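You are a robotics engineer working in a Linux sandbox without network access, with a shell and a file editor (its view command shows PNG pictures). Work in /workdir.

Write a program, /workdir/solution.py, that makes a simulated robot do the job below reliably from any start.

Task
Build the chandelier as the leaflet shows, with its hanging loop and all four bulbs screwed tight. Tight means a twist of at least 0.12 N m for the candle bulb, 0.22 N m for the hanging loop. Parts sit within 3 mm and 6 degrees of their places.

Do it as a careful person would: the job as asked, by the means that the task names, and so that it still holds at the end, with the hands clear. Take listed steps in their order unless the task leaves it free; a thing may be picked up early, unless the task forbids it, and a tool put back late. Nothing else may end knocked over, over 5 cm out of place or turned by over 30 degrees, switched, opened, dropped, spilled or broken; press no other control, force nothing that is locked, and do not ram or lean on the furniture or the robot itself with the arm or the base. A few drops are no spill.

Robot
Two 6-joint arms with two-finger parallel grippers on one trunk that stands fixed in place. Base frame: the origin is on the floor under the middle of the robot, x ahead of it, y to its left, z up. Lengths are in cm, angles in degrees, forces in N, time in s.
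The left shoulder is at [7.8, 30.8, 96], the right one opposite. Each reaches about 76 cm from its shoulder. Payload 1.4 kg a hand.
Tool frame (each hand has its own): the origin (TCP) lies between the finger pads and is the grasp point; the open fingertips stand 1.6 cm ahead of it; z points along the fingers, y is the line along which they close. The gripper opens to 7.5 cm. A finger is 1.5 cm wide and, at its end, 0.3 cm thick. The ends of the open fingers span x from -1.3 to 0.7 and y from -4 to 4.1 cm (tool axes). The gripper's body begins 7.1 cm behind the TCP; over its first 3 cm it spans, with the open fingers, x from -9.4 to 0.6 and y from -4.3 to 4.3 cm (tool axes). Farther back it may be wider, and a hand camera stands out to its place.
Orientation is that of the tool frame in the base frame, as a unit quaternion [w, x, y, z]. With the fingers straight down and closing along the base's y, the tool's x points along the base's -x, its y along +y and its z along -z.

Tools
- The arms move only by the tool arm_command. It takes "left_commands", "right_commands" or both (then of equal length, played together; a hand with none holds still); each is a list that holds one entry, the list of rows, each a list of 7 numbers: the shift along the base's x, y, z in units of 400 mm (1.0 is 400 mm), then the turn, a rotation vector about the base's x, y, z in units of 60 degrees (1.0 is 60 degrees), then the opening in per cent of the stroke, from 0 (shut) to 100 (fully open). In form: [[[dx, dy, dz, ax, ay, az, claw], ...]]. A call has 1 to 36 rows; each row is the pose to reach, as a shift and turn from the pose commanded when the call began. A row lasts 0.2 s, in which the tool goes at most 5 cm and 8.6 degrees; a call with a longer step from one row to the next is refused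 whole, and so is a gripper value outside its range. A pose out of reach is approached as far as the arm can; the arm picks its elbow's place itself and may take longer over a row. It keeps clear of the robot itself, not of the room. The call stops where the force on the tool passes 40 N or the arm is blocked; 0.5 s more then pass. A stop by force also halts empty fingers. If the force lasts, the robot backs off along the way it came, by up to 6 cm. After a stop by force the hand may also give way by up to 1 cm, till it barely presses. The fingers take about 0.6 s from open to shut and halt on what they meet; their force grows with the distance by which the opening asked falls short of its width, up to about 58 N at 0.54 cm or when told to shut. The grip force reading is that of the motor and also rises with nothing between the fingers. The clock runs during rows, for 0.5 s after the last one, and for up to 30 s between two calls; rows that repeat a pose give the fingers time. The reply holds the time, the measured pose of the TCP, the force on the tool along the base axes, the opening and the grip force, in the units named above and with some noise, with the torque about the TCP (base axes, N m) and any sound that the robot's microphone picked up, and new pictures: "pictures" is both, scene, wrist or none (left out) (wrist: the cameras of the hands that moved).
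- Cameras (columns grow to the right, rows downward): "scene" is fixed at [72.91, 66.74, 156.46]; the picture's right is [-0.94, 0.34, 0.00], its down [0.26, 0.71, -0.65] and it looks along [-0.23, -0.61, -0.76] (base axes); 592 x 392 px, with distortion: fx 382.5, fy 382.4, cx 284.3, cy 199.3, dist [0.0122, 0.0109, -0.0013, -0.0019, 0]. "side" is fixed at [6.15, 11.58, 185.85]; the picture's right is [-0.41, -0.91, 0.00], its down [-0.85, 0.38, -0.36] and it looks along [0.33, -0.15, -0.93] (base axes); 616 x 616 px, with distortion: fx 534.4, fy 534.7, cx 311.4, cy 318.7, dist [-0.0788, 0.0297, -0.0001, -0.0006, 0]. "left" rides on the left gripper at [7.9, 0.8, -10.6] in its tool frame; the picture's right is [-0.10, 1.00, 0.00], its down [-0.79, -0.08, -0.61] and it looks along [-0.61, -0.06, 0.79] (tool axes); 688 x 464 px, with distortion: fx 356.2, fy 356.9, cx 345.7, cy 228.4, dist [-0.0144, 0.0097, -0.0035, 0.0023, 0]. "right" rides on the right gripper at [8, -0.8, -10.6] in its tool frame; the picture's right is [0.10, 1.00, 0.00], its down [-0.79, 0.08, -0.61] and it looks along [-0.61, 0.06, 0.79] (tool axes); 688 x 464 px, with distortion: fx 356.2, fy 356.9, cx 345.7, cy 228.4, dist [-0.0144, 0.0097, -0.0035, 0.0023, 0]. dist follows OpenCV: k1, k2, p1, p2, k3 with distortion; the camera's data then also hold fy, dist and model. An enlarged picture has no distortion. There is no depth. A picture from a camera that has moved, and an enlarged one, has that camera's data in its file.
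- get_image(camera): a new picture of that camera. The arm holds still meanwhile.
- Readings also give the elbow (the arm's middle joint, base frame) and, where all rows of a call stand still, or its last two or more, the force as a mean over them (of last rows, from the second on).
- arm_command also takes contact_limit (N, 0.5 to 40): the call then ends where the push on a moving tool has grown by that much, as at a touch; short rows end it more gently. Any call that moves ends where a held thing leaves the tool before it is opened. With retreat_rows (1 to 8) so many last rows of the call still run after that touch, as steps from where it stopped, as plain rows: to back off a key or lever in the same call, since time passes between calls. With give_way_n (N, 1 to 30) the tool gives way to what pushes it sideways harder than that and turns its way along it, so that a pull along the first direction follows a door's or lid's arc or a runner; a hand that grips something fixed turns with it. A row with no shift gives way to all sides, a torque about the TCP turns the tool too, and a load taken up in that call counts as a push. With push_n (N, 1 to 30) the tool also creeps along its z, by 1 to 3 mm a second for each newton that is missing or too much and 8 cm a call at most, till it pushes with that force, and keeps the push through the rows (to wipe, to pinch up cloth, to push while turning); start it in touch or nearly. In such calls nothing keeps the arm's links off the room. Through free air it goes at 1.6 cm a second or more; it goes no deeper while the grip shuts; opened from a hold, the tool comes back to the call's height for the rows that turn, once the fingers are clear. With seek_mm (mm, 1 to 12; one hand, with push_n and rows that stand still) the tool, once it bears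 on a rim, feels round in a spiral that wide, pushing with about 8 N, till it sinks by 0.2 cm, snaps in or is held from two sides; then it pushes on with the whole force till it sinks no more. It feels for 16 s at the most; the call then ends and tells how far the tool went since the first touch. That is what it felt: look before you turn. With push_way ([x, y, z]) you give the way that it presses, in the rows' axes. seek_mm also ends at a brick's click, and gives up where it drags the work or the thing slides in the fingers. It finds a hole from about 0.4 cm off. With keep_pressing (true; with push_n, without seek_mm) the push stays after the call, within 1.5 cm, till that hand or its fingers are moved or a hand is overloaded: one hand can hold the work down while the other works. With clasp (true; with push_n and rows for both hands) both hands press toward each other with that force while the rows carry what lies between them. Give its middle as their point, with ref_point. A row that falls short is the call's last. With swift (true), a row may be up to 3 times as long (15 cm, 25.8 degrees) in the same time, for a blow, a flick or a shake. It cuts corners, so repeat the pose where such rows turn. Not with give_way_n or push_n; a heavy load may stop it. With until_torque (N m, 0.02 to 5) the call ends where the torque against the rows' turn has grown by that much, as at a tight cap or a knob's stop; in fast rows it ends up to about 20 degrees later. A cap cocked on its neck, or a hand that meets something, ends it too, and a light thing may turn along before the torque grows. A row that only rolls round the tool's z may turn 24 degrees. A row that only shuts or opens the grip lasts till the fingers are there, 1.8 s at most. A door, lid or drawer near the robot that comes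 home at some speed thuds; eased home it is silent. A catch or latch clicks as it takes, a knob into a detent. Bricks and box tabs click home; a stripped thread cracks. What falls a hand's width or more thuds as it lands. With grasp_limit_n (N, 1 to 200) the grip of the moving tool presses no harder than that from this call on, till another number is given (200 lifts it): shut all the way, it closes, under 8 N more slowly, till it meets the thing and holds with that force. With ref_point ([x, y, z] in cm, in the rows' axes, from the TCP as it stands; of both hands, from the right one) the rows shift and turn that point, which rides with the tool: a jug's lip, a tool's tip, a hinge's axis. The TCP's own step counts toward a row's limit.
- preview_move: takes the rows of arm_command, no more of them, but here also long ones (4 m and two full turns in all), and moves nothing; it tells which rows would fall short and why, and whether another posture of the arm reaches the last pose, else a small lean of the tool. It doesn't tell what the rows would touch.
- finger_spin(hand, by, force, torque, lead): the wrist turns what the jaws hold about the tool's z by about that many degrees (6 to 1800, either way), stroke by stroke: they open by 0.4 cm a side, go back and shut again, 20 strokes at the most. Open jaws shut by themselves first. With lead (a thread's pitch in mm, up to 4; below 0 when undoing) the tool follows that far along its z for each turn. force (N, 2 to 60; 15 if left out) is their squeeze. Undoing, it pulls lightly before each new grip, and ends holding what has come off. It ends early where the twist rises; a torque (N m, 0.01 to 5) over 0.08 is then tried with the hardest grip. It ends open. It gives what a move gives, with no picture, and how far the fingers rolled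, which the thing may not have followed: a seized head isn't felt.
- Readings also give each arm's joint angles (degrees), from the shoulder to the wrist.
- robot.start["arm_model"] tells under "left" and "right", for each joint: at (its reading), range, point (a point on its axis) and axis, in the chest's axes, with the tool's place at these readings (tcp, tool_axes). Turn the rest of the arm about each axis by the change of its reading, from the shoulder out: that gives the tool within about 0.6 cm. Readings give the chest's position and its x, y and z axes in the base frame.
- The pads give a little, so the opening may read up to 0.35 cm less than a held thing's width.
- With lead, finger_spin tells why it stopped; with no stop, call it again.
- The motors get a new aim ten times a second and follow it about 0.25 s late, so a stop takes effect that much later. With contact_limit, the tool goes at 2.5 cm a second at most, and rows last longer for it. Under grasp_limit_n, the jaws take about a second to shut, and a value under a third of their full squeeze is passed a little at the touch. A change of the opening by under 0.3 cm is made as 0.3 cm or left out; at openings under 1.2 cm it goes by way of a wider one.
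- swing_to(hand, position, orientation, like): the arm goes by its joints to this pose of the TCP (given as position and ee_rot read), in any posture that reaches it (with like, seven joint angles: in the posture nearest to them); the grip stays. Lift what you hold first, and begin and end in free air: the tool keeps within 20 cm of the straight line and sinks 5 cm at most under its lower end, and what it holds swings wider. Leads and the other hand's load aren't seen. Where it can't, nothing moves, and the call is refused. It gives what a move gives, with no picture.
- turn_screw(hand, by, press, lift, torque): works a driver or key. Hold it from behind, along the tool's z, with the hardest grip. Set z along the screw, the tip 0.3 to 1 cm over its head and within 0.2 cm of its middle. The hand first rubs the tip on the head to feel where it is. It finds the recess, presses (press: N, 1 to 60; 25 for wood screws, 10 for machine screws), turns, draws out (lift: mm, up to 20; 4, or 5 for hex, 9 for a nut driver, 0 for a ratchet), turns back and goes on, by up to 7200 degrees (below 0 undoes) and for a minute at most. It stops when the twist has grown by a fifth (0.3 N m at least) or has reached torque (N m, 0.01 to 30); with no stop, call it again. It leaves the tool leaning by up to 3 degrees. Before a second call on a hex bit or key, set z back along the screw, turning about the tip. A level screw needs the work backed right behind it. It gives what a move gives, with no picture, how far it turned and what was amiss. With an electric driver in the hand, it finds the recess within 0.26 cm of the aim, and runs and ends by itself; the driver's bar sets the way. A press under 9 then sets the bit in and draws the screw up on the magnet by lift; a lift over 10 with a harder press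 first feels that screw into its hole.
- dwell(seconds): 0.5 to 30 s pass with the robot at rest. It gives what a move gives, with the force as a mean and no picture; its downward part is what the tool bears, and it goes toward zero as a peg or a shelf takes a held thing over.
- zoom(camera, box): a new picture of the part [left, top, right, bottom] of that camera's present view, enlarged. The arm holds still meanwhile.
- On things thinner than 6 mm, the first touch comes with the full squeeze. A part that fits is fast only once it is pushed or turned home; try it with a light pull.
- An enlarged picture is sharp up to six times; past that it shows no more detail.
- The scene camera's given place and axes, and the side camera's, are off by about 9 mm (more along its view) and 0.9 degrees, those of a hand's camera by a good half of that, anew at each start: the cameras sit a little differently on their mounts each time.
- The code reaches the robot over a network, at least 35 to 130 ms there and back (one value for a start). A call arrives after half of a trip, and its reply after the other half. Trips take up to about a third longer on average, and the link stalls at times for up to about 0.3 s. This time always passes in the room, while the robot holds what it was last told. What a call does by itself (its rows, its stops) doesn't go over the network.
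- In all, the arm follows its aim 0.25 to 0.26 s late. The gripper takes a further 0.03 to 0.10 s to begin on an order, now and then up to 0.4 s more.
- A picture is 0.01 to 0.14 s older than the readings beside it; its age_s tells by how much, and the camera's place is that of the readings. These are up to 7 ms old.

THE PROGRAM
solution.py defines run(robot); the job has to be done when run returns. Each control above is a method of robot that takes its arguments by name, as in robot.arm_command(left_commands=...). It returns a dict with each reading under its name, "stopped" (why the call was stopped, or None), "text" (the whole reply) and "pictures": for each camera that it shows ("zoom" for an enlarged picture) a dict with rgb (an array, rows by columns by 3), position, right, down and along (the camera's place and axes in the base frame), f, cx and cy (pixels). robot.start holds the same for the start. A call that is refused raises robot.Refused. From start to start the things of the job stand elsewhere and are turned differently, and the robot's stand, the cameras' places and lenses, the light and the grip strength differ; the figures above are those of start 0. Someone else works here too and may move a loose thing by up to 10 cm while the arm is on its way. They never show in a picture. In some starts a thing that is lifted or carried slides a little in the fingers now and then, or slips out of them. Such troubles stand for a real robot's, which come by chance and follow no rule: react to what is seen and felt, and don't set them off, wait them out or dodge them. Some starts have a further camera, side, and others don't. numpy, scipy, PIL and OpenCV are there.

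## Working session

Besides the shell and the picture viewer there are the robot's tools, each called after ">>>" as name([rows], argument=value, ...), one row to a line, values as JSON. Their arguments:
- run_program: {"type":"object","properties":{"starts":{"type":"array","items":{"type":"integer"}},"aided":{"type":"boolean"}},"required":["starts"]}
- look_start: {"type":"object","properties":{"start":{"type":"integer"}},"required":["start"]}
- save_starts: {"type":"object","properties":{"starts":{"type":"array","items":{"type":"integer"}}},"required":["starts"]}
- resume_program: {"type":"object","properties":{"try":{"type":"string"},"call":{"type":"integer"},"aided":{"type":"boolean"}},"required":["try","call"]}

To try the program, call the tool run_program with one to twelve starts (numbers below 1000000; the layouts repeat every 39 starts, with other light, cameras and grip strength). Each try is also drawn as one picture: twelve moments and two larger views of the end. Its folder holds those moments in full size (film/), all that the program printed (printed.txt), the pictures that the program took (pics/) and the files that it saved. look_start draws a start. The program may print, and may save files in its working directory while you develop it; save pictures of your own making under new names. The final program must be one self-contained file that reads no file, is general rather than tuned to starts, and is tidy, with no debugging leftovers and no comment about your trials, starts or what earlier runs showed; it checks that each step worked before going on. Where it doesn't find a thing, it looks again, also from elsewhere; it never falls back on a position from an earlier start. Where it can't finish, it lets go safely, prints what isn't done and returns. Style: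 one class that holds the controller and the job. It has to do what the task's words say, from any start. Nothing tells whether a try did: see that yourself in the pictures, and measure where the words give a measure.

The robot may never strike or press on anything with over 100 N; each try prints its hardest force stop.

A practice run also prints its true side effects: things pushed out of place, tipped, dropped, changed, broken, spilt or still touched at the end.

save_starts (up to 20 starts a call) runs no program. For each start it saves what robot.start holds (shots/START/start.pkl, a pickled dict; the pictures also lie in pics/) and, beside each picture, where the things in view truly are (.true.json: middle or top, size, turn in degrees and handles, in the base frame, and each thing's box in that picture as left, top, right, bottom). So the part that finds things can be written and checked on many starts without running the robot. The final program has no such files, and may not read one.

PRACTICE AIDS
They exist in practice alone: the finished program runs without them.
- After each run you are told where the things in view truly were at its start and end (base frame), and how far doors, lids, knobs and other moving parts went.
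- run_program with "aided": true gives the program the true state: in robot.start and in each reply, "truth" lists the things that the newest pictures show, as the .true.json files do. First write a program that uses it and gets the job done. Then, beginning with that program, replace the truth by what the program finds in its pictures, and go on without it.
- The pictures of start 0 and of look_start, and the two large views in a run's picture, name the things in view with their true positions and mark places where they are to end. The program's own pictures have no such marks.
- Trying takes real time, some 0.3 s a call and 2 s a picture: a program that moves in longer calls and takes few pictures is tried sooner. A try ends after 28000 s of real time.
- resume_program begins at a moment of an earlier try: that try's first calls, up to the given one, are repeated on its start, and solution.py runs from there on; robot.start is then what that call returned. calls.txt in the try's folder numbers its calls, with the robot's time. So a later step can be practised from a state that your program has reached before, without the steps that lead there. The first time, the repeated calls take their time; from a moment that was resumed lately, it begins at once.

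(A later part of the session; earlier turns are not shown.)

```bash
cd /workdir; cat dev/tail.py; cat dev/build.py; cat dev/ed.py; cat dev/lg.sh; sed -n 1,200p dev/mock.py; cat dev/rp.py
```

```text
# ---- development tail
import pickle,time,os,traceback,functools,sys
np.set_printoptions(precision=2,suppress=True,linewidth=200)
KINDS={k:v for k,v in list(globals().items()) if isinstance(v,Record) and hasattr(v,'rests')}
class Pk(pickle.Pickler):
    def persistent_id(s,o):
        if isinstance(o,Record):
            for k,v in KINDS.items():
                if o is v: return ('k',k)
                if o is v.shape: return ('s',k)
class Un(pickle.Unpickler):
    def persistent_load(s,p): return KINDS[p[1]] if p[0]=='k' else KINDS[p[1]].shape
def dump_state(b,f):
    for a in b.arms.values(): a.lens.rgb=None;a.lens.maps={}
    Pk(open(f,'wb')).dump({k:v for k,v in vars(b).items() if k not in('robot','logf','state','last_view','prev_views')}|{'state':{k:v for k,v in b.state.items() if k not in('pictures','arm_model','truth')}})
def overlay(view,things):
    im=view.rgb[:,:,::-1].copy();block_view(view,things)
    for t in things:
        d=outline(view,t.shape,t.frame,t)
        for p in d.pixels: cv2.circle(im,tuple(np.round(p*16).astype(int)),13,(0,255,0),-1,cv2.LINE_AA,4)
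    return im
def short(x):
    if isinstance(x,Record):
        if hasattr(x,'rests'): return x.name
        if hasattr(x,'rating'): return f'{x.kind.name.split()[-1]}@{middle_of(x)}'
        if hasattr(x,'mouth'): return f'seat:{x.kind.name.split()[-1]}{round(heading((x.base or x).frame[:3,0]))}'
        if hasattr(x,'rgb'): return 'view'
        return '{'+' '.join(f'{k}={short(v)}' for k,v in vars(x).items() if k not in('lane',))+'}'
    if isinstance(x,np.ndarray) and x.shape==(4,4): return f'<{x[:3,3]} tilt {np.degrees(np.arccos(min(1,abs(x[2,2])))):.0f} yaw {heading(x[:3,0]):.0f}>'
    if isinstance(x,(float,np.floating)): return f'{x:.2f}'
    if isinstance(x,(list,tuple)): return '['+', '.join(short(y) for y in x[:4])+(']' if len(x)<5 else '...]')
    return str(x).replace('\n',' ')[:80]
class Dev(Builder):
    n=0;depth=0;last_view=None
    quiet=0;record=False
    def log(s,*a):
        if s.quiet: return
        s.logf.write(f'{s.n:4d} {s.state["t"]:6.1f} '+' '*s.depth+' '.join(str(x) for x in a)+'\n');s.logf.flush()
    def call(s,control,**k):
        r=super().call(control,**k);s.n+=1
        if s.record:
            with open('replies.pkl','ab') as f: pickle.dump((s.n,control,{**{a:b for a,b in r.items() if a!='truth'},'pictures':{c:{**p,'rgb':cv2.imencode('.png',p['rgb'],[cv2.IMWRITE_PNG_COMPRESSION,1])[1]} for c,p in (r.get('pictures') or {}).items()}}),f)
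        more=[l for l in r['text'].split('\n') if l.strip() and 'stops so far' not in l and not l.strip().startswith(('left','right','chest','t:','pictures'))] if control not in('zoom','get_image') else []
        if more or r.get('stopped'): s.log('!',r.get('stopped'),*more)
        return r
    def look(s,*a,**k):
        v=super().look(*a,**k);v.n=s.n;s.last_view=v;s.prev_views=(getattr(s,'prev_views',[])+[v])[-2:];return v
    def follow(s,hand,path,force=None,*a,**k):
        try: return super().follow(hand,path,force,*a,**k)
        finally:
            arm=s.arms[hand];e=gap(s.read(hand),links(hand,np.array(path)[-1])[3])
            s.log('.',hand[0],len(path),s.tool(hand)[:3,3],'miss',e,'' if force is None else f'F{np.reshape(force,(-1,3))[-1]}',np.array(s.state[hand+'_force']).round(0),f'op {s.state[hand+"_opening"]}',*(['tip',carry(arm.item.frame,arm.item.kind.tip)-getattr(s,'mouth',np.zeros(3))] if arm.item else []))
    def tip_from(s,hand,frame):
        r=super().tip_from(hand,frame);s.log('tip',r);return r
    def tipped(s,hand,frame,lean,shift):
        s.mouth=carry(frame,s.arms[hand].item.kind.tip);return super().tipped(hand,frame,lean,shift)
def wrap_(name,save=False,pic=False,args=True):
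    inner=getattr(Dev,name)
    def f(s,*a,**k):
        if save: dump_state(s,f'state_{s.n:04d}_{name}.pkl')
        t0=time.process_time()
        if not name.startswith(('choose','in_the','grip','twist','sight','height','aim')): s.log(name,*[short(x) for x in a if args])
        s.depth+=1;s.quiet+=name=='choose_site';held={h:x.held for h,x in s.arms.items()};r='EXC'
        try:
            r=inner(s,*a,**k);return r
        except Setback as e: r='SETBACK '+str(e);raise
        finally:
            s.depth-=1;s.quiet-=name=='choose_site';dt=time.process_time()-t0;extra=[]
            if name=='sight_held': extra=[gap(s.arms[a[0]].held,held[a[0]])]
            if name=='sight_loose': extra=[short(a[1]),round(a[1].rating,2)]
            if r is not None or extra: s.log('->',name,short(r),*extra,f'cpu {dt:.1f}' if dt>0.5 else '')
            if pic and s.last_view is not None: cv2.imwrite(f'v{s.last_view.n:04d}_{name}.jpg',np.hstack([cv2.resize(overlay(v,s.things),(688,464)) for v in (s.prev_views if name=='aim_at' else [s.last_view])]))
    setattr(Dev,name,f)
_best_fit=best_fit;CUR=[None]
def best_fit(views,shape,frames,*a,**k):
    r=_best_fit(views,shape,frames,*a,**k)
    if CUR[0] and sys._getframe(1).f_code.co_name not in('polish','discover'): CUR[0].log('fit',sys._getframe(1).f_code.co_name,f'{r[1]:.2f} share {r[2]:.2f}',gap(r[0],frames[0]))
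    return r
for _n in('survey','mount','make_room','screw'):
    if hasattr(Dev,_n): wrap_(_n,save=True,args=_n!='mount')
for _n in('choose','choose_spot','choose_strokes','choose_slide','choose_site','in_the_way','take','insert','set_down','slide_hub','feel_in','comb','find_chandelier','twist','grip','sight_held','finish','inspect','rock_down'):
    if hasattr(Dev,_n): wrap_(_n,args=_n in('comb',))
for _n in('sight_loose','aim_at','height_of'): wrap_(_n,pic=True,args=False)
def run(robot):
    if robot.start['t']>1: robot.start['pictures']=pickle.load(open('/workdir/shots/0/start.pkl','rb'))['pictures']
    Dev.record=True;b=Dev(robot);b.logf=open('log.txt','w');CUR[0]=b
    if os.path.exists('/workdir/dev/resume.txt') and robot.start['t']>1:
        st=Un(open(open('/workdir/dev/resume.txt').read().strip(),'rb')).load();st.pop('state');vars(b).update(st);b.depth=0
    import builtins;globals()['print']=lambda *a:(b.log('PRINT',*a),builtins.print(*a))
    try: b.build()
    except BaseException: b.log(traceback.format_exc());traceback.print_exc(limit=-2)
    dump_state(b,'state_end.pkl');print('calls',b.n,'cpu',round(time.process_time()),'MB',__import__('resource').getrusage(0).ru_maxrss//1024,'seated',sum(bool(p.part) for st in b.steps for p in st))
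_persist=Dev.recover
def _rec(s):
    if s.setbacks>3: raise RuntimeError('dev abort')
    _persist(s)
Dev.recover=_rec
import glob,sys
def source(): return ''.join(open(f).read().rstrip('\n')+'\n\n\n' for f in sorted(glob.glob('/workdir/src/*.py'))).replace('\n\n\n    ','\n\n    ').rstrip('\n')+'\n'
def devsource(): return source()+'\n\n'+open('/workdir/dev/tail.py').read()
if __name__=='__main__':
    s=source() if sys.argv[1:]==['final'] else devsource()+'\n'.join(sys.argv[1:])+'\n'
    compile(s,'solution.py','exec');open('/workdir/solution.py','w').write(s)
def sub(f,a,b,n=1):
    f='/workdir/src/'+f if '/' not in f else f
    s=open(f).read();assert a in s,(f,a);open(f,'w').write(s.replace(a,b) if n==0 else s.replace(a,b,n))
def between(f,a,b,new):
    f='/workdir/src/'+f if '/' not in f else f
    s=open(f).read();i=s.index(a);j=s.index(b,i) if b else len(s);open(f,'w').write(s[:i]+new+s[j:])
#!/bin/bash
# lg.sh run from to [all]
awk -v a=$2 -v b=$3 '$1>=a && $1<=b' /workdir/runs/$1/log.txt | grep -v -e ' comb \[hub, arm\]' -e '-> comb True' -e '-> sight_held' -e ' mount $' -e '-> mount False' | if [ -z "$4" ]; then grep -v '^ *[0-9]* *[0-9.]* *\. '; else cat; fi | sed -E 's/ +/ /g; s/\[ /[/g; s/ \]/]/g; s/([ [-])0\./\1./g' | cut -c1-${W:-190}
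"kinematic dry run of the plan: python mock.py map..."
import sys,pickle,time,os
from build import devsource
exec(devsource())
ALL={q.name:q for q in AT_START+(LEAFLET,RACK,ARM)}
class Rob:
    def __init__(s):
        s.start=pickle.load(open('/workdir/shots/0/start.pkl','rb'));s.st={k:v for k,v in s.start.items() if k!='pictures'};s.b=None
        s.cmd={h:pose(s.st[h+'_position'],Rotation.from_quat(np.roll(s.st[h+'_ee_rot'],-1)).as_matrix()) for h in SIDE}
    def arm_command(s,**k):
        for h in SIDE:
            if h+'_commands' in k:
                rows=np.array(k[h+'_commands'][0]);assert len(rows)<=36
                T=[s.cmd[h]]+[nudge(s.cmd[h],r[:6]*([40]*3+[60]*3)) for r in rows]
                for a,b in zip(T,T[1:]):
                    g=gap(b,a);assert length(g[:3])<=5 and length(g[3:])<=8.6,g
                s.cmd[h]=T[-1];s.st['t']+=0.2*len(rows)+0.6
                p=s.b.wish if s.b.wish is not None else T[-1]
                s.st[h+'_position']=list(p[:3,3]);s.st[h+'_ee_rot']=list(np.roll(Rotation.from_matrix(p[:3,:3]).as_quat(),1))
                s.st[h+'_opening']=max(rows[-1,6]*.075,s.b.width)
        return dict(s.st,stopped=None,text='')
    def get_image(s,camera,box=None):
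        b=s.b;arm=b.arms[camera];L=arm.lens;size=np.array([688,464]);f,c=356.,np.array([345.,228.])
        if box is not None:
            k=688/(box[2]-box[0]);f*=k;c=(c-box[:2])*k
        cam=b.read(camera)@MOUNT[camera];im=np.full((464,688,3),(200,160,110),np.uint8)
        v=Record(f=f,centre=c,size=size,frame=camera_pose(camera,b.joints(camera),arm.errors,arm.play),opening=s.st[camera+'_opening'],mount=nudge(MOUNT[camera],arm.errors[15:]));block_view(v,b.things)
        for t in b.things:
            d=outline(v,t.shape,t.frame,t)
            for p,a in zip(d.pixels,d.across):
                p=p-a*0.9;e=np.array([-a[1],a[0]])*d.scale*0.17
                cv2.line(im,tuple(np.round((p-e)*16).astype(int)),tuple(np.round((p+e)*16).astype(int)),(60,50,40),1,cv2.LINE_AA,4)
        pic=dict(rgb=im,f=f,cx=c[0],cy=c[1],position=cam[:3,3],right=cam[:3,0],down=cam[:3,1],along=cam[:3,2])
        return dict(s.st,stopped=None,text='',pictures={camera if box is None else 'zoom':pic})
    def zoom(s,camera,box): return s.get_image(camera,box)
VISION=bool(os.environ.get('V'))
class Mock(Dev):
    wish=None;width=0;strokes=0
    def follow(s,hand,path,*a,**k):
        s.wish=links(hand,np.array(path)[-1])[3];return super().follow(hand,path,*a,**k)
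    def close_on(s,plan):
        s.width=grasps_of(plan.item.kind).width-.1;super().close_on(plan)
    def grip(s,hand,*a):
        s.wish=s.read(hand);return super().grip(hand,*a)
    def look(s,*a,**k):
        s.pics+=1
        return super().look(*a,**k) if VISION else 1
    if not VISION:
        def sight_loose(s,h,i): s.pics+=1;return True
        def sight_held(s,*a): return True
        def sight_base(s,v,base,*a): return base.frame
        def height_of(s,v,item): return item.frame[2,3]-s.seat_pose(item.seat)[2,3]
        def search(s,*a,**k): pass
    def twist(s,h): return 1.0
    def send(s,hand,tools,**k):
        r=super().send(hand,tools,**k)
        if 'until_torque' in k:
            s.strokes+=1
            if s.strokes%7==0: return 'torque'
def mock(n):
    V,T,err=pickle.load(open(f'/tmp/map{n}.pkl','rb'));del V
    r=Rob();b=r.b=Mock(r);b.pics=0;b.logf=open(f'/tmp/mock{n}.txt','w');CUR[0]=b
    b.things=[thing(ALL[q],f) for q,f in T]
    full=[t for t in b.things if t.kind is FULL_RACK][0];b.forget(full);rack=thing(RACK,full.frame);b.things+=[rack]+[thing(ARM,rack.frame@p,rack) for p in RACK_PLACES]
    for t in b.things:
        if t.kind is BULB and is_upright(t.frame): t.holder=[u for u in b.things if u.kind is BLOCK][0]
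    b.hub=[t for t in b.things if t.kind is HUB][0]
    x0,y0=full.frame[0,3]-7.8,full.frame[1,3]+4.95;b.table=Record(near=x0-7.5,left=y0+39,right=y0-90.5,top=TABLE)
    for h in SIDE: b.arms[h].errors=err[h]
    return b
if __name__=='__main__':
  os.chdir('/tmp')
  for n in sys.argv[1:]:
    b=mock(n);t0=time.process_time()
    try: b.build()
    except BaseException: traceback.print_exc(limit=-3)
    print(n,'calls',b.n,'t',round(b.state['t']),'pics',b.pics,'cpu',round(time.process_time()-t0),'seated',sum(bool(p.part) for st in b.steps for p in st))
"replay helpers: from rp import *; b=at('024_start2',97); b.look(...) etc."
import sys,glob,pickle,os,json
from build import devsource
exec(devsource())
class Replay:
    class Refused(Exception): pass
    def __init__(s,run,n):
        s.start=pickle.load(open('/workdir/shots/0/start.pkl','rb'));s.rep={};s.n=n
        p=f'/workdir/runs/{run}/replies.pkl'
        if os.path.exists(p):
            with open(p,'rb') as f:
                try:
                    while True: k,c,r=pickle.load(f);s.rep[k]=(c,r)
                except EOFError: pass
    def get(s,k):
        c,r=s.rep[k];return c,{**r,'pictures':{a:{**p,'rgb':cv2.imdecode(p['rgb'],1)} for a,p in r['pictures'].items()}}
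    def __getattr__(s,name):
        def f(**k):
            s.n+=1
            if s.n not in s.rep: raise EOFError('end of record')
            c,r=s.get(s.n)
            if c!=name: raise EOFError(f'diverged at {s.n}: {name} for {c}')
            return r
        return f
def at(run,n,log=True):
    fs=sorted(f for f in glob.glob(f'/workdir/runs/{run}/state_[0-9]*.pkl') if int(os.path.basename(f)[6:10])<=n and 'screw' not in f) if n!='end' else [f'/workdir/runs/{run}/state_end.pkl']
    st=Un(open(fs[-1],'rb')).load();r=Replay(run,st.get('n',0));b=Dev(r);b.state.update(st.pop('state'));vars(b).update(st);b.depth=0
    b.logf=sys.stdout if log else open('/dev/null','w');CUR[0]=b;os.makedirs('/tmp/rp',exist_ok=True);os.chdir('/tmp/rp');return b
def picture(path):
    j=json.load(open(path[:-4]+'.json'));j['rgb']=cv2.imread(path)[:,:,::-1].copy();return j
```

View /workdir/start0/pics/000_side.png

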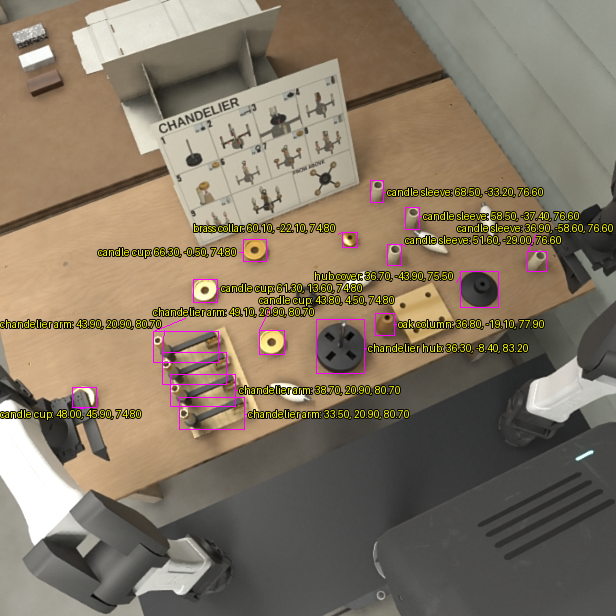

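```bash
cd /workdir; ls runs | tail -12; ls runs/025_start9 | head -20; ls /tmp/map*.pkl; for s in 0 1 2 3 5 8 9 13; do echo == $s; grep -h PRINT runs/025_start$s/log.txt | cut -c1-150; done
```

```text
024_start3
024_start5
024_start8
024_start9
025_start0
025_start1
025_start13
025_start2
025_start3
025_start5
025_start8
025_start9
calls.txt
film
film.png
log.txt
pics
printed.txt
replies.pkl
solution.py
state_0000_survey.pkl
state_0042_make_room.pkl
state_0055_make_room.pkl
state_0069_make_room.pkl
state_0083_make_room.pkl
state_0096_make_room.pkl
state_0109_make_room.pkl
state_0109_mount.pkl
state_0129_mount.pkl
state_0166_mount.pkl
state_0186_mount.pkl
state_0206_mount.pkl
/tmp/map1.pkl
/tmp/map13.pkl
/tmp/map17.pkl
/tmp/map2.pkl
/tmp/map3.pkl
/tmp/map7.pkl
/tmp/map8.pkl
/tmp/map9.pkl
== 0
 287  539.2 PRINT calls 287 cpu 106 MB 539 seated 8
== 1
 194  398.4 PRINT Setback: the right arm was stopped: stopped in row 4 (right hand): the held thing left the tool; the commanded pose is now the measu
 206  416.3 PRINT Setback: the seat of the hub cover is not where it was.
 268  523.5 PRINT Setback: the fingers do not get down beside the brass collar.
 271  525.8 PRINT Setback: the right arm cannot reach its aim.
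 271  525.8 PRINT Setback: no hand can move the brass collar.
 271  525.8 PRINT Setback: no hand can move the brass collar.
 271  525.8 PRINT calls 271 cpu 80 MB 363 seated 6
== 2
 236  447.2 PRINT Setback: the arm does not go onto its seat.
 325  658.8 PRINT Setback: the hub cover is not where it was.
 334  676.4 PRINT Setback: the seat of the hub cover is not where it was.
 370  737.3 PRINT Setback: the hub cover has stuck above its place.
 392  775.7 PRINT Setback: the hub cover has stuck above its place.
 392  775.7 PRINT calls 392 cpu 156 MB 363 seated 4
== 3
 376  783.8 PRINT Setback: the fingers have missed the hanging loop.
 438  925.9 PRINT Setback: the hanging loop does not show on its thread.
 525 1151.4 PRINT Setback: the fingers have missed the hanging loop.
 535 1174.6 PRINT calls 535 cpu 150 MB 582 seated 8
== 5
 261  478.1 PRINT Setback: the right arm was stopped: stopped in row 9 (right hand): the held thing left the tool; the commanded pose is now the measu
 318  596.0 PRINT Setback: the hanging loop does not show on its thread.
 337  625.7 PRINT Setback: the hanging loop has fallen off its seat.
 337  625.7 PRINT Setback: no hand can move the hanging loop.
 337  625.7 PRINT calls 337 cpu 116 MB 366 seated 7
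== 8
 178  320.6 PRINT Setback: the arm does not go onto its seat.
 234  479.4 PRINT Setback: the arm is not where it was.
 280  605.7 PRINT Setback: a arm is not to be found.
 326  735.4 PRINT Setback: a arm is not to be found.
 326  735.4 PRINT calls 326 cpu 174 MB 363 seated 3
== 9
 216  434.0 PRINT Setback: the seat of the hub cover is not where it was.
 370  726.7 PRINT Setback: the hanging loop does not show on its thread.
 381  747.7 PRINT Setback: the hanging loop has fallen off its seat.
 381  747.7 PRINT Setback: no hand can move the hanging loop.
 381  747.7 PRINT Setback: no hand can move the hanging loop.
 381  747.7 PRINT calls 381 cpu 134 MB 362 seated 7
== 13
 150  342.1 PRINT Setback: the arm is not where it was.
 221  487.8 PRINT Setback: the arm has fallen off its seat.
 270  639.8 PRINT Setback: the arm is not where it was.
 317  777.9 PRINT Setback: a arm is not to be found.
 363  908.7 PRINT Setback: a arm is not to be found.
 363  908.7 PRINT calls 363 cpu 219 MB 363 seated 3
```

```bash
cd /workdir/dev; cat st.py; python st.py 025 . | awk '{$1=$1};1' | cut -c1-150 | grep -v -i ' arm ' | head -40
```

```text
import sys,glob,re,collections
tot=collections.defaultdict(lambda:[0,0])
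for d in sorted(glob.glob(f'/workdir/runs/{sys.argv[1]}_*')):
    L=open(d+'/log.txt').read().split('\n');kind=None;out=[];cur=None
    for l in L:
        m=re.search(r'-> choose \{cost=\S+ item=(\w+)@.*hand=(\w).* tilt (\d+) yaw (\S+)>',l)
        if m: kind=m[1];out.append(f'\n  {l.split()[0]} {kind} {m[2]} t{m[3]} y{m[4]}:')
        w=l.split()
        if len(w)>2 and w[2]=='feel_in': cur=[];out.append(cur);tot[kind][0]+=1
        elif len(w)>2 and w[2]=='tip' and cur is not None: cur.append(re.findall(r'-?\d+\.\d*',l.split('tip')[1]))
        elif '-> feel_in <' in l: cur.append('OK');cur=None;tot[kind][1]+=1
        elif '-> inspect' in l: out.append(' h'+w[4])
    if len(sys.argv)>2:
        txt=''.join(o if isinstance(o,str) else ' ['+' '.join(x if isinstance(x,str) else ','.join(str(round(float(v)*100)) for v in x) for x in o[-2-('OK' in o):])+f'{"*"*(len(o)-2-("OK" in o))}]' for o in out)
        print(d.split('/')[-1]+''.join('\n'+t for t in txt.split('\n') if re.search(sys.argv[2],t)))
print({k:f'{v[1]}/{v[0]}' for k,v in tot.items()})
025_start0
195 cover r t38 y-150: [-16,5,-26 0,-17,-112 OK] h-0.00
217 column r t23 y-90: [-26,21,2 -9,-3,-105 OK] h-0.03
238 collar r t23 y180: [-9,13,0 -16,6,-110 OK] h0.06
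258 loop r t82 y90: [-25,6,-29 3,-22,-78 OK*] hEXC
025_start1
188 cover r t15 y-135:
197 cover r t38 y-165: []
216 cover r t15 y-150: [-24,4,-21 -10,-18,-117 OK**] h0.16
242 column r t15 y75: [1,-11,-20 -4,-19,-98 OK] h0.01
263 collar r t45 y150:
269 collar r t45 y150:
025_start13
025_start2
322 cover r t15 y45:
325 cover r t38 y180: []
344 cover r t38 y180: [-4,-41,-36 -12,-28,-113 OK**] h0.50
370 cover r t15 y105: [-30,18,9 -10,-4,-121 OK] h0.55
025_start3
217 cover r t38 y90: [14,-17,0 -10,-26,-114 OK*] h0.06
241 column l t23 y90: [15,22,9 -14,13,-60 OK] h0.10
263 collar l t23 y150: [-8,19,-29 -13,14,-90 OK**] h0.07
288 loop r t82 y90: [-7,3,-38 -9,1,-64 OK] h0.56 hEXC
025_start5
153 cover r t38 y-165: [-30,18,4 -24,-12,-119 OK*] h-0.03
177 column r t23 y135: [22,-39,11 -16,-18,-100 OK**] h0.03
202 collar r t23 y-120: [11,-15,5 3,-16,-77 OK*] h0.01
225 loop r t68 y-90: [-23,9,-11 0,-20,-66 OK]
025_start8
025_start9
206 cover r t38 y-120: []
226 cover r t30 y120: [27,-28,10 7,-29,-101 OK] h0.03
247 column r t23 y-90: [25,-21,8 6,-18,-94 OK*] h0.12
270 collar r t23 y105: [-4,7,-12 11,-16,-141 OK] h0.07
292 loop r t60 y-90: [-23,9,-5 4,6,-62 OK]
{'arm': '31/47', 'cover': '7/10', 'column': '5/5', 'collar': '4/4', 'loop': '4/4'}
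```

```bash
cd /workdir; W=150 dev/lg.sh 025_start1 197 207 | tail -14; W=150 dev/lg.sh 025_start9 206 217 | tail -14;  W=150 dev/lg.sh 025_start2 325 335 | tail -12; W=170 dev/lg.sh 025_start5 225 270 | cut -c1-150 | tail -32
```

```text
 197 401.6 take
 199 404.7 -> sight_loose True cover@[42.65 -59.27 75.58] .82 
 202 409.4 -> grip 3.14 
 203 410.8 insert
 204 416.3 feel_in
 206 416.3 fit sight_held .88 share 1.75 [.53 .04 .53 -.08 -2.02 .11]
 206 416.3 fit sight_base .15 share .36 [-.01 .06 -.03 -.03 -.12 -.07]
 206 416.3 -> aim_at SETBACK the seat of the hub cover is not where it was cpu .6
 206 416.3 -> feel_in SETBACK the seat of the hub cover is not where it was cpu .7
 206 416.3 -> insert SETBACK the seat of the hub cover is not where it was cpu 1.0
 206 416.3 -> mount SETBACK the seat of the hub cover is not where it was cpu 1.3
 206 416.3 PRINT Setback: the seat of the hub cover is not where it was.
 207 418.0 -> grip 3.06 
 207 418.0 set_down
 206 413.4 take
 209 423.8 -> sight_loose True cover@[30.02 -38.6 75.6] .87 
 212 427.9 -> grip 3.10 
 213 429.3 insert
 214 434.0 feel_in
 216 434.0 fit sight_held .86 share 1.65 [.04 .07 -.18 .15 .22 -.21]
 216 434.0 fit sight_base .30 share .39 [-.05 -.05 .07 -.11 -.17 .26]
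 216 434.0 -> aim_at SETBACK the seat of the hub cover is not where it was 
 216 434.0 -> feel_in SETBACK the seat of the hub cover is not where it was cpu .5
 216 434.0 -> insert SETBACK the seat of the hub cover is not where it was cpu .7
 216 434.0 -> mount SETBACK the seat of the hub cover is not where it was cpu 1.3
 216 434.0 PRINT Setback: the seat of the hub cover is not where it was.
 217 435.4 -> grip 3.10 
 217 435.4 set_down
 330 669.1 -> grip 3.12 
 331 670.5 insert
 332 676.4 feel_in
 334 676.4 fit sight_held .84 share 1.66 [.05 .01 -.12 -.09 .37 .13]
 334 676.4 fit sight_base .20 share .39 [-.01 -.01 -. -. .1 .33]
 334 676.4 -> aim_at SETBACK the seat of the hub cover is not where it was cpu .7
 334 676.4 -> feel_in SETBACK the seat of the hub cover is not where it was cpu .8
 334 676.4 -> insert SETBACK the seat of the hub cover is not where it was cpu 1.4
 334 676.4 -> mount SETBACK the seat of the hub cover is not where it was cpu 1.9
 334 676.4 PRINT Setback: the seat of the hub cover is not where it was.
 335 678.1 -> grip 3.12 
 335 678.1 set_down
 248 454.3 fit sight_base .44 share .88 [.05 .08 .04 .1 -.06 44.9]
 248 454.3 fit sight_base .57 share .82 [-.02 .01 -.03 .04 .01 -.5]
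 248 454.3 fit sight_base .79 share .21 [-.02 -.01 -.01 -. -. .24]
 248 454.3 fit sight_base .70 share .78 [.07 -.01 -.05 .09 .02 .22]
 248 454.3 fit sight_base .03 share .75 [.15 .03 -. -. -.01 -.08]
 250 462.2 fit sight_base .63 share .24 [-.07 .11 -.05 .21 -.02 .28]
 250 462.2 fit height_of .01 share 1.00 [. . .56 .13 .05 -.6]
 252 464.7 fit sight_base .62 share .23 [.1 -.03 -.04 .19 -.06 -.08]
 252 464.7 fit height_of .05 share 1.00 [. -. .61 -.13 .08 .93]
 252 464.7 comb [hanging loop] [38.67 .15 94.71] True
 261 478.1 ! stopped in row 9 (right hand): the held thing left the tool; the commanded pose is now the measured one stopped in row 9 (right hand): th
 261 478.1 -> comb SETBACK the right arm was stopped: stopped in row 9 (right hand): the held thing cpu 2.2
 261 478.1 -> finish SETBACK the right arm was stopped: stopped in row 9 (right hand): the held thing cpu 10.1
 261 478.1 -> mount SETBACK the right arm was stopped: stopped in row 9 (right hand): the held thing cpu 12.6
 261 478.1 PRINT Setback: the right arm was stopped: stopped in row 9 (right hand): the held thing left the tool; the commanded pose is now the measur
 261 478.1 mount
 261 478.1 finish
 261 478.1 inspect
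 262 478.1 fit sight_base .62 share .65 [-.17 .2 .02 -. .1 -.04]
 262 478.1 fit height_of .01 share .90 [. . .51 . -.06 3.01]
 264 481.2 fit sight_base .59 share .35 [.06 -.05 . .1 -.02 .3]
 264 481.2 fit height_of -.03 share 1.00 [. . .5 -.12 .09 1.91]
 264 481.2 find_chandelier
 266 483.8 fit sight_base .66 share .83 [.06 -.02 -.04 .17 .11 44.76]
 266 483.8 fit sight_base .69 share .80 [-. .02 -.06 -. .01 -.23]
 266 483.8 fit sight_base .75 share .78 [-.02 .04 -.04 .19 .1 -.19]
 266 483.8 fit sight_base .03 share .14 [-.06 -.1 -.01 . . -.02]
 268 490.1 fit sight_base .59 share .32 [-.03 -.02 .01 .09 -.18 .41]
 268 490.1 fit height_of .00 share 1.00 [-. . .53 -.02 -.04 .48]
 270 492.8 fit sight_base .59 share .33 [.23 .05 -.08 .26 -.17 -.58]
 270 492.8 fit height_of .02 share 1.00 [. -. .48 .05 -.11 2.66]
 270 492.8 comb [hanging loop] [38.67 .15 94.71] True
```

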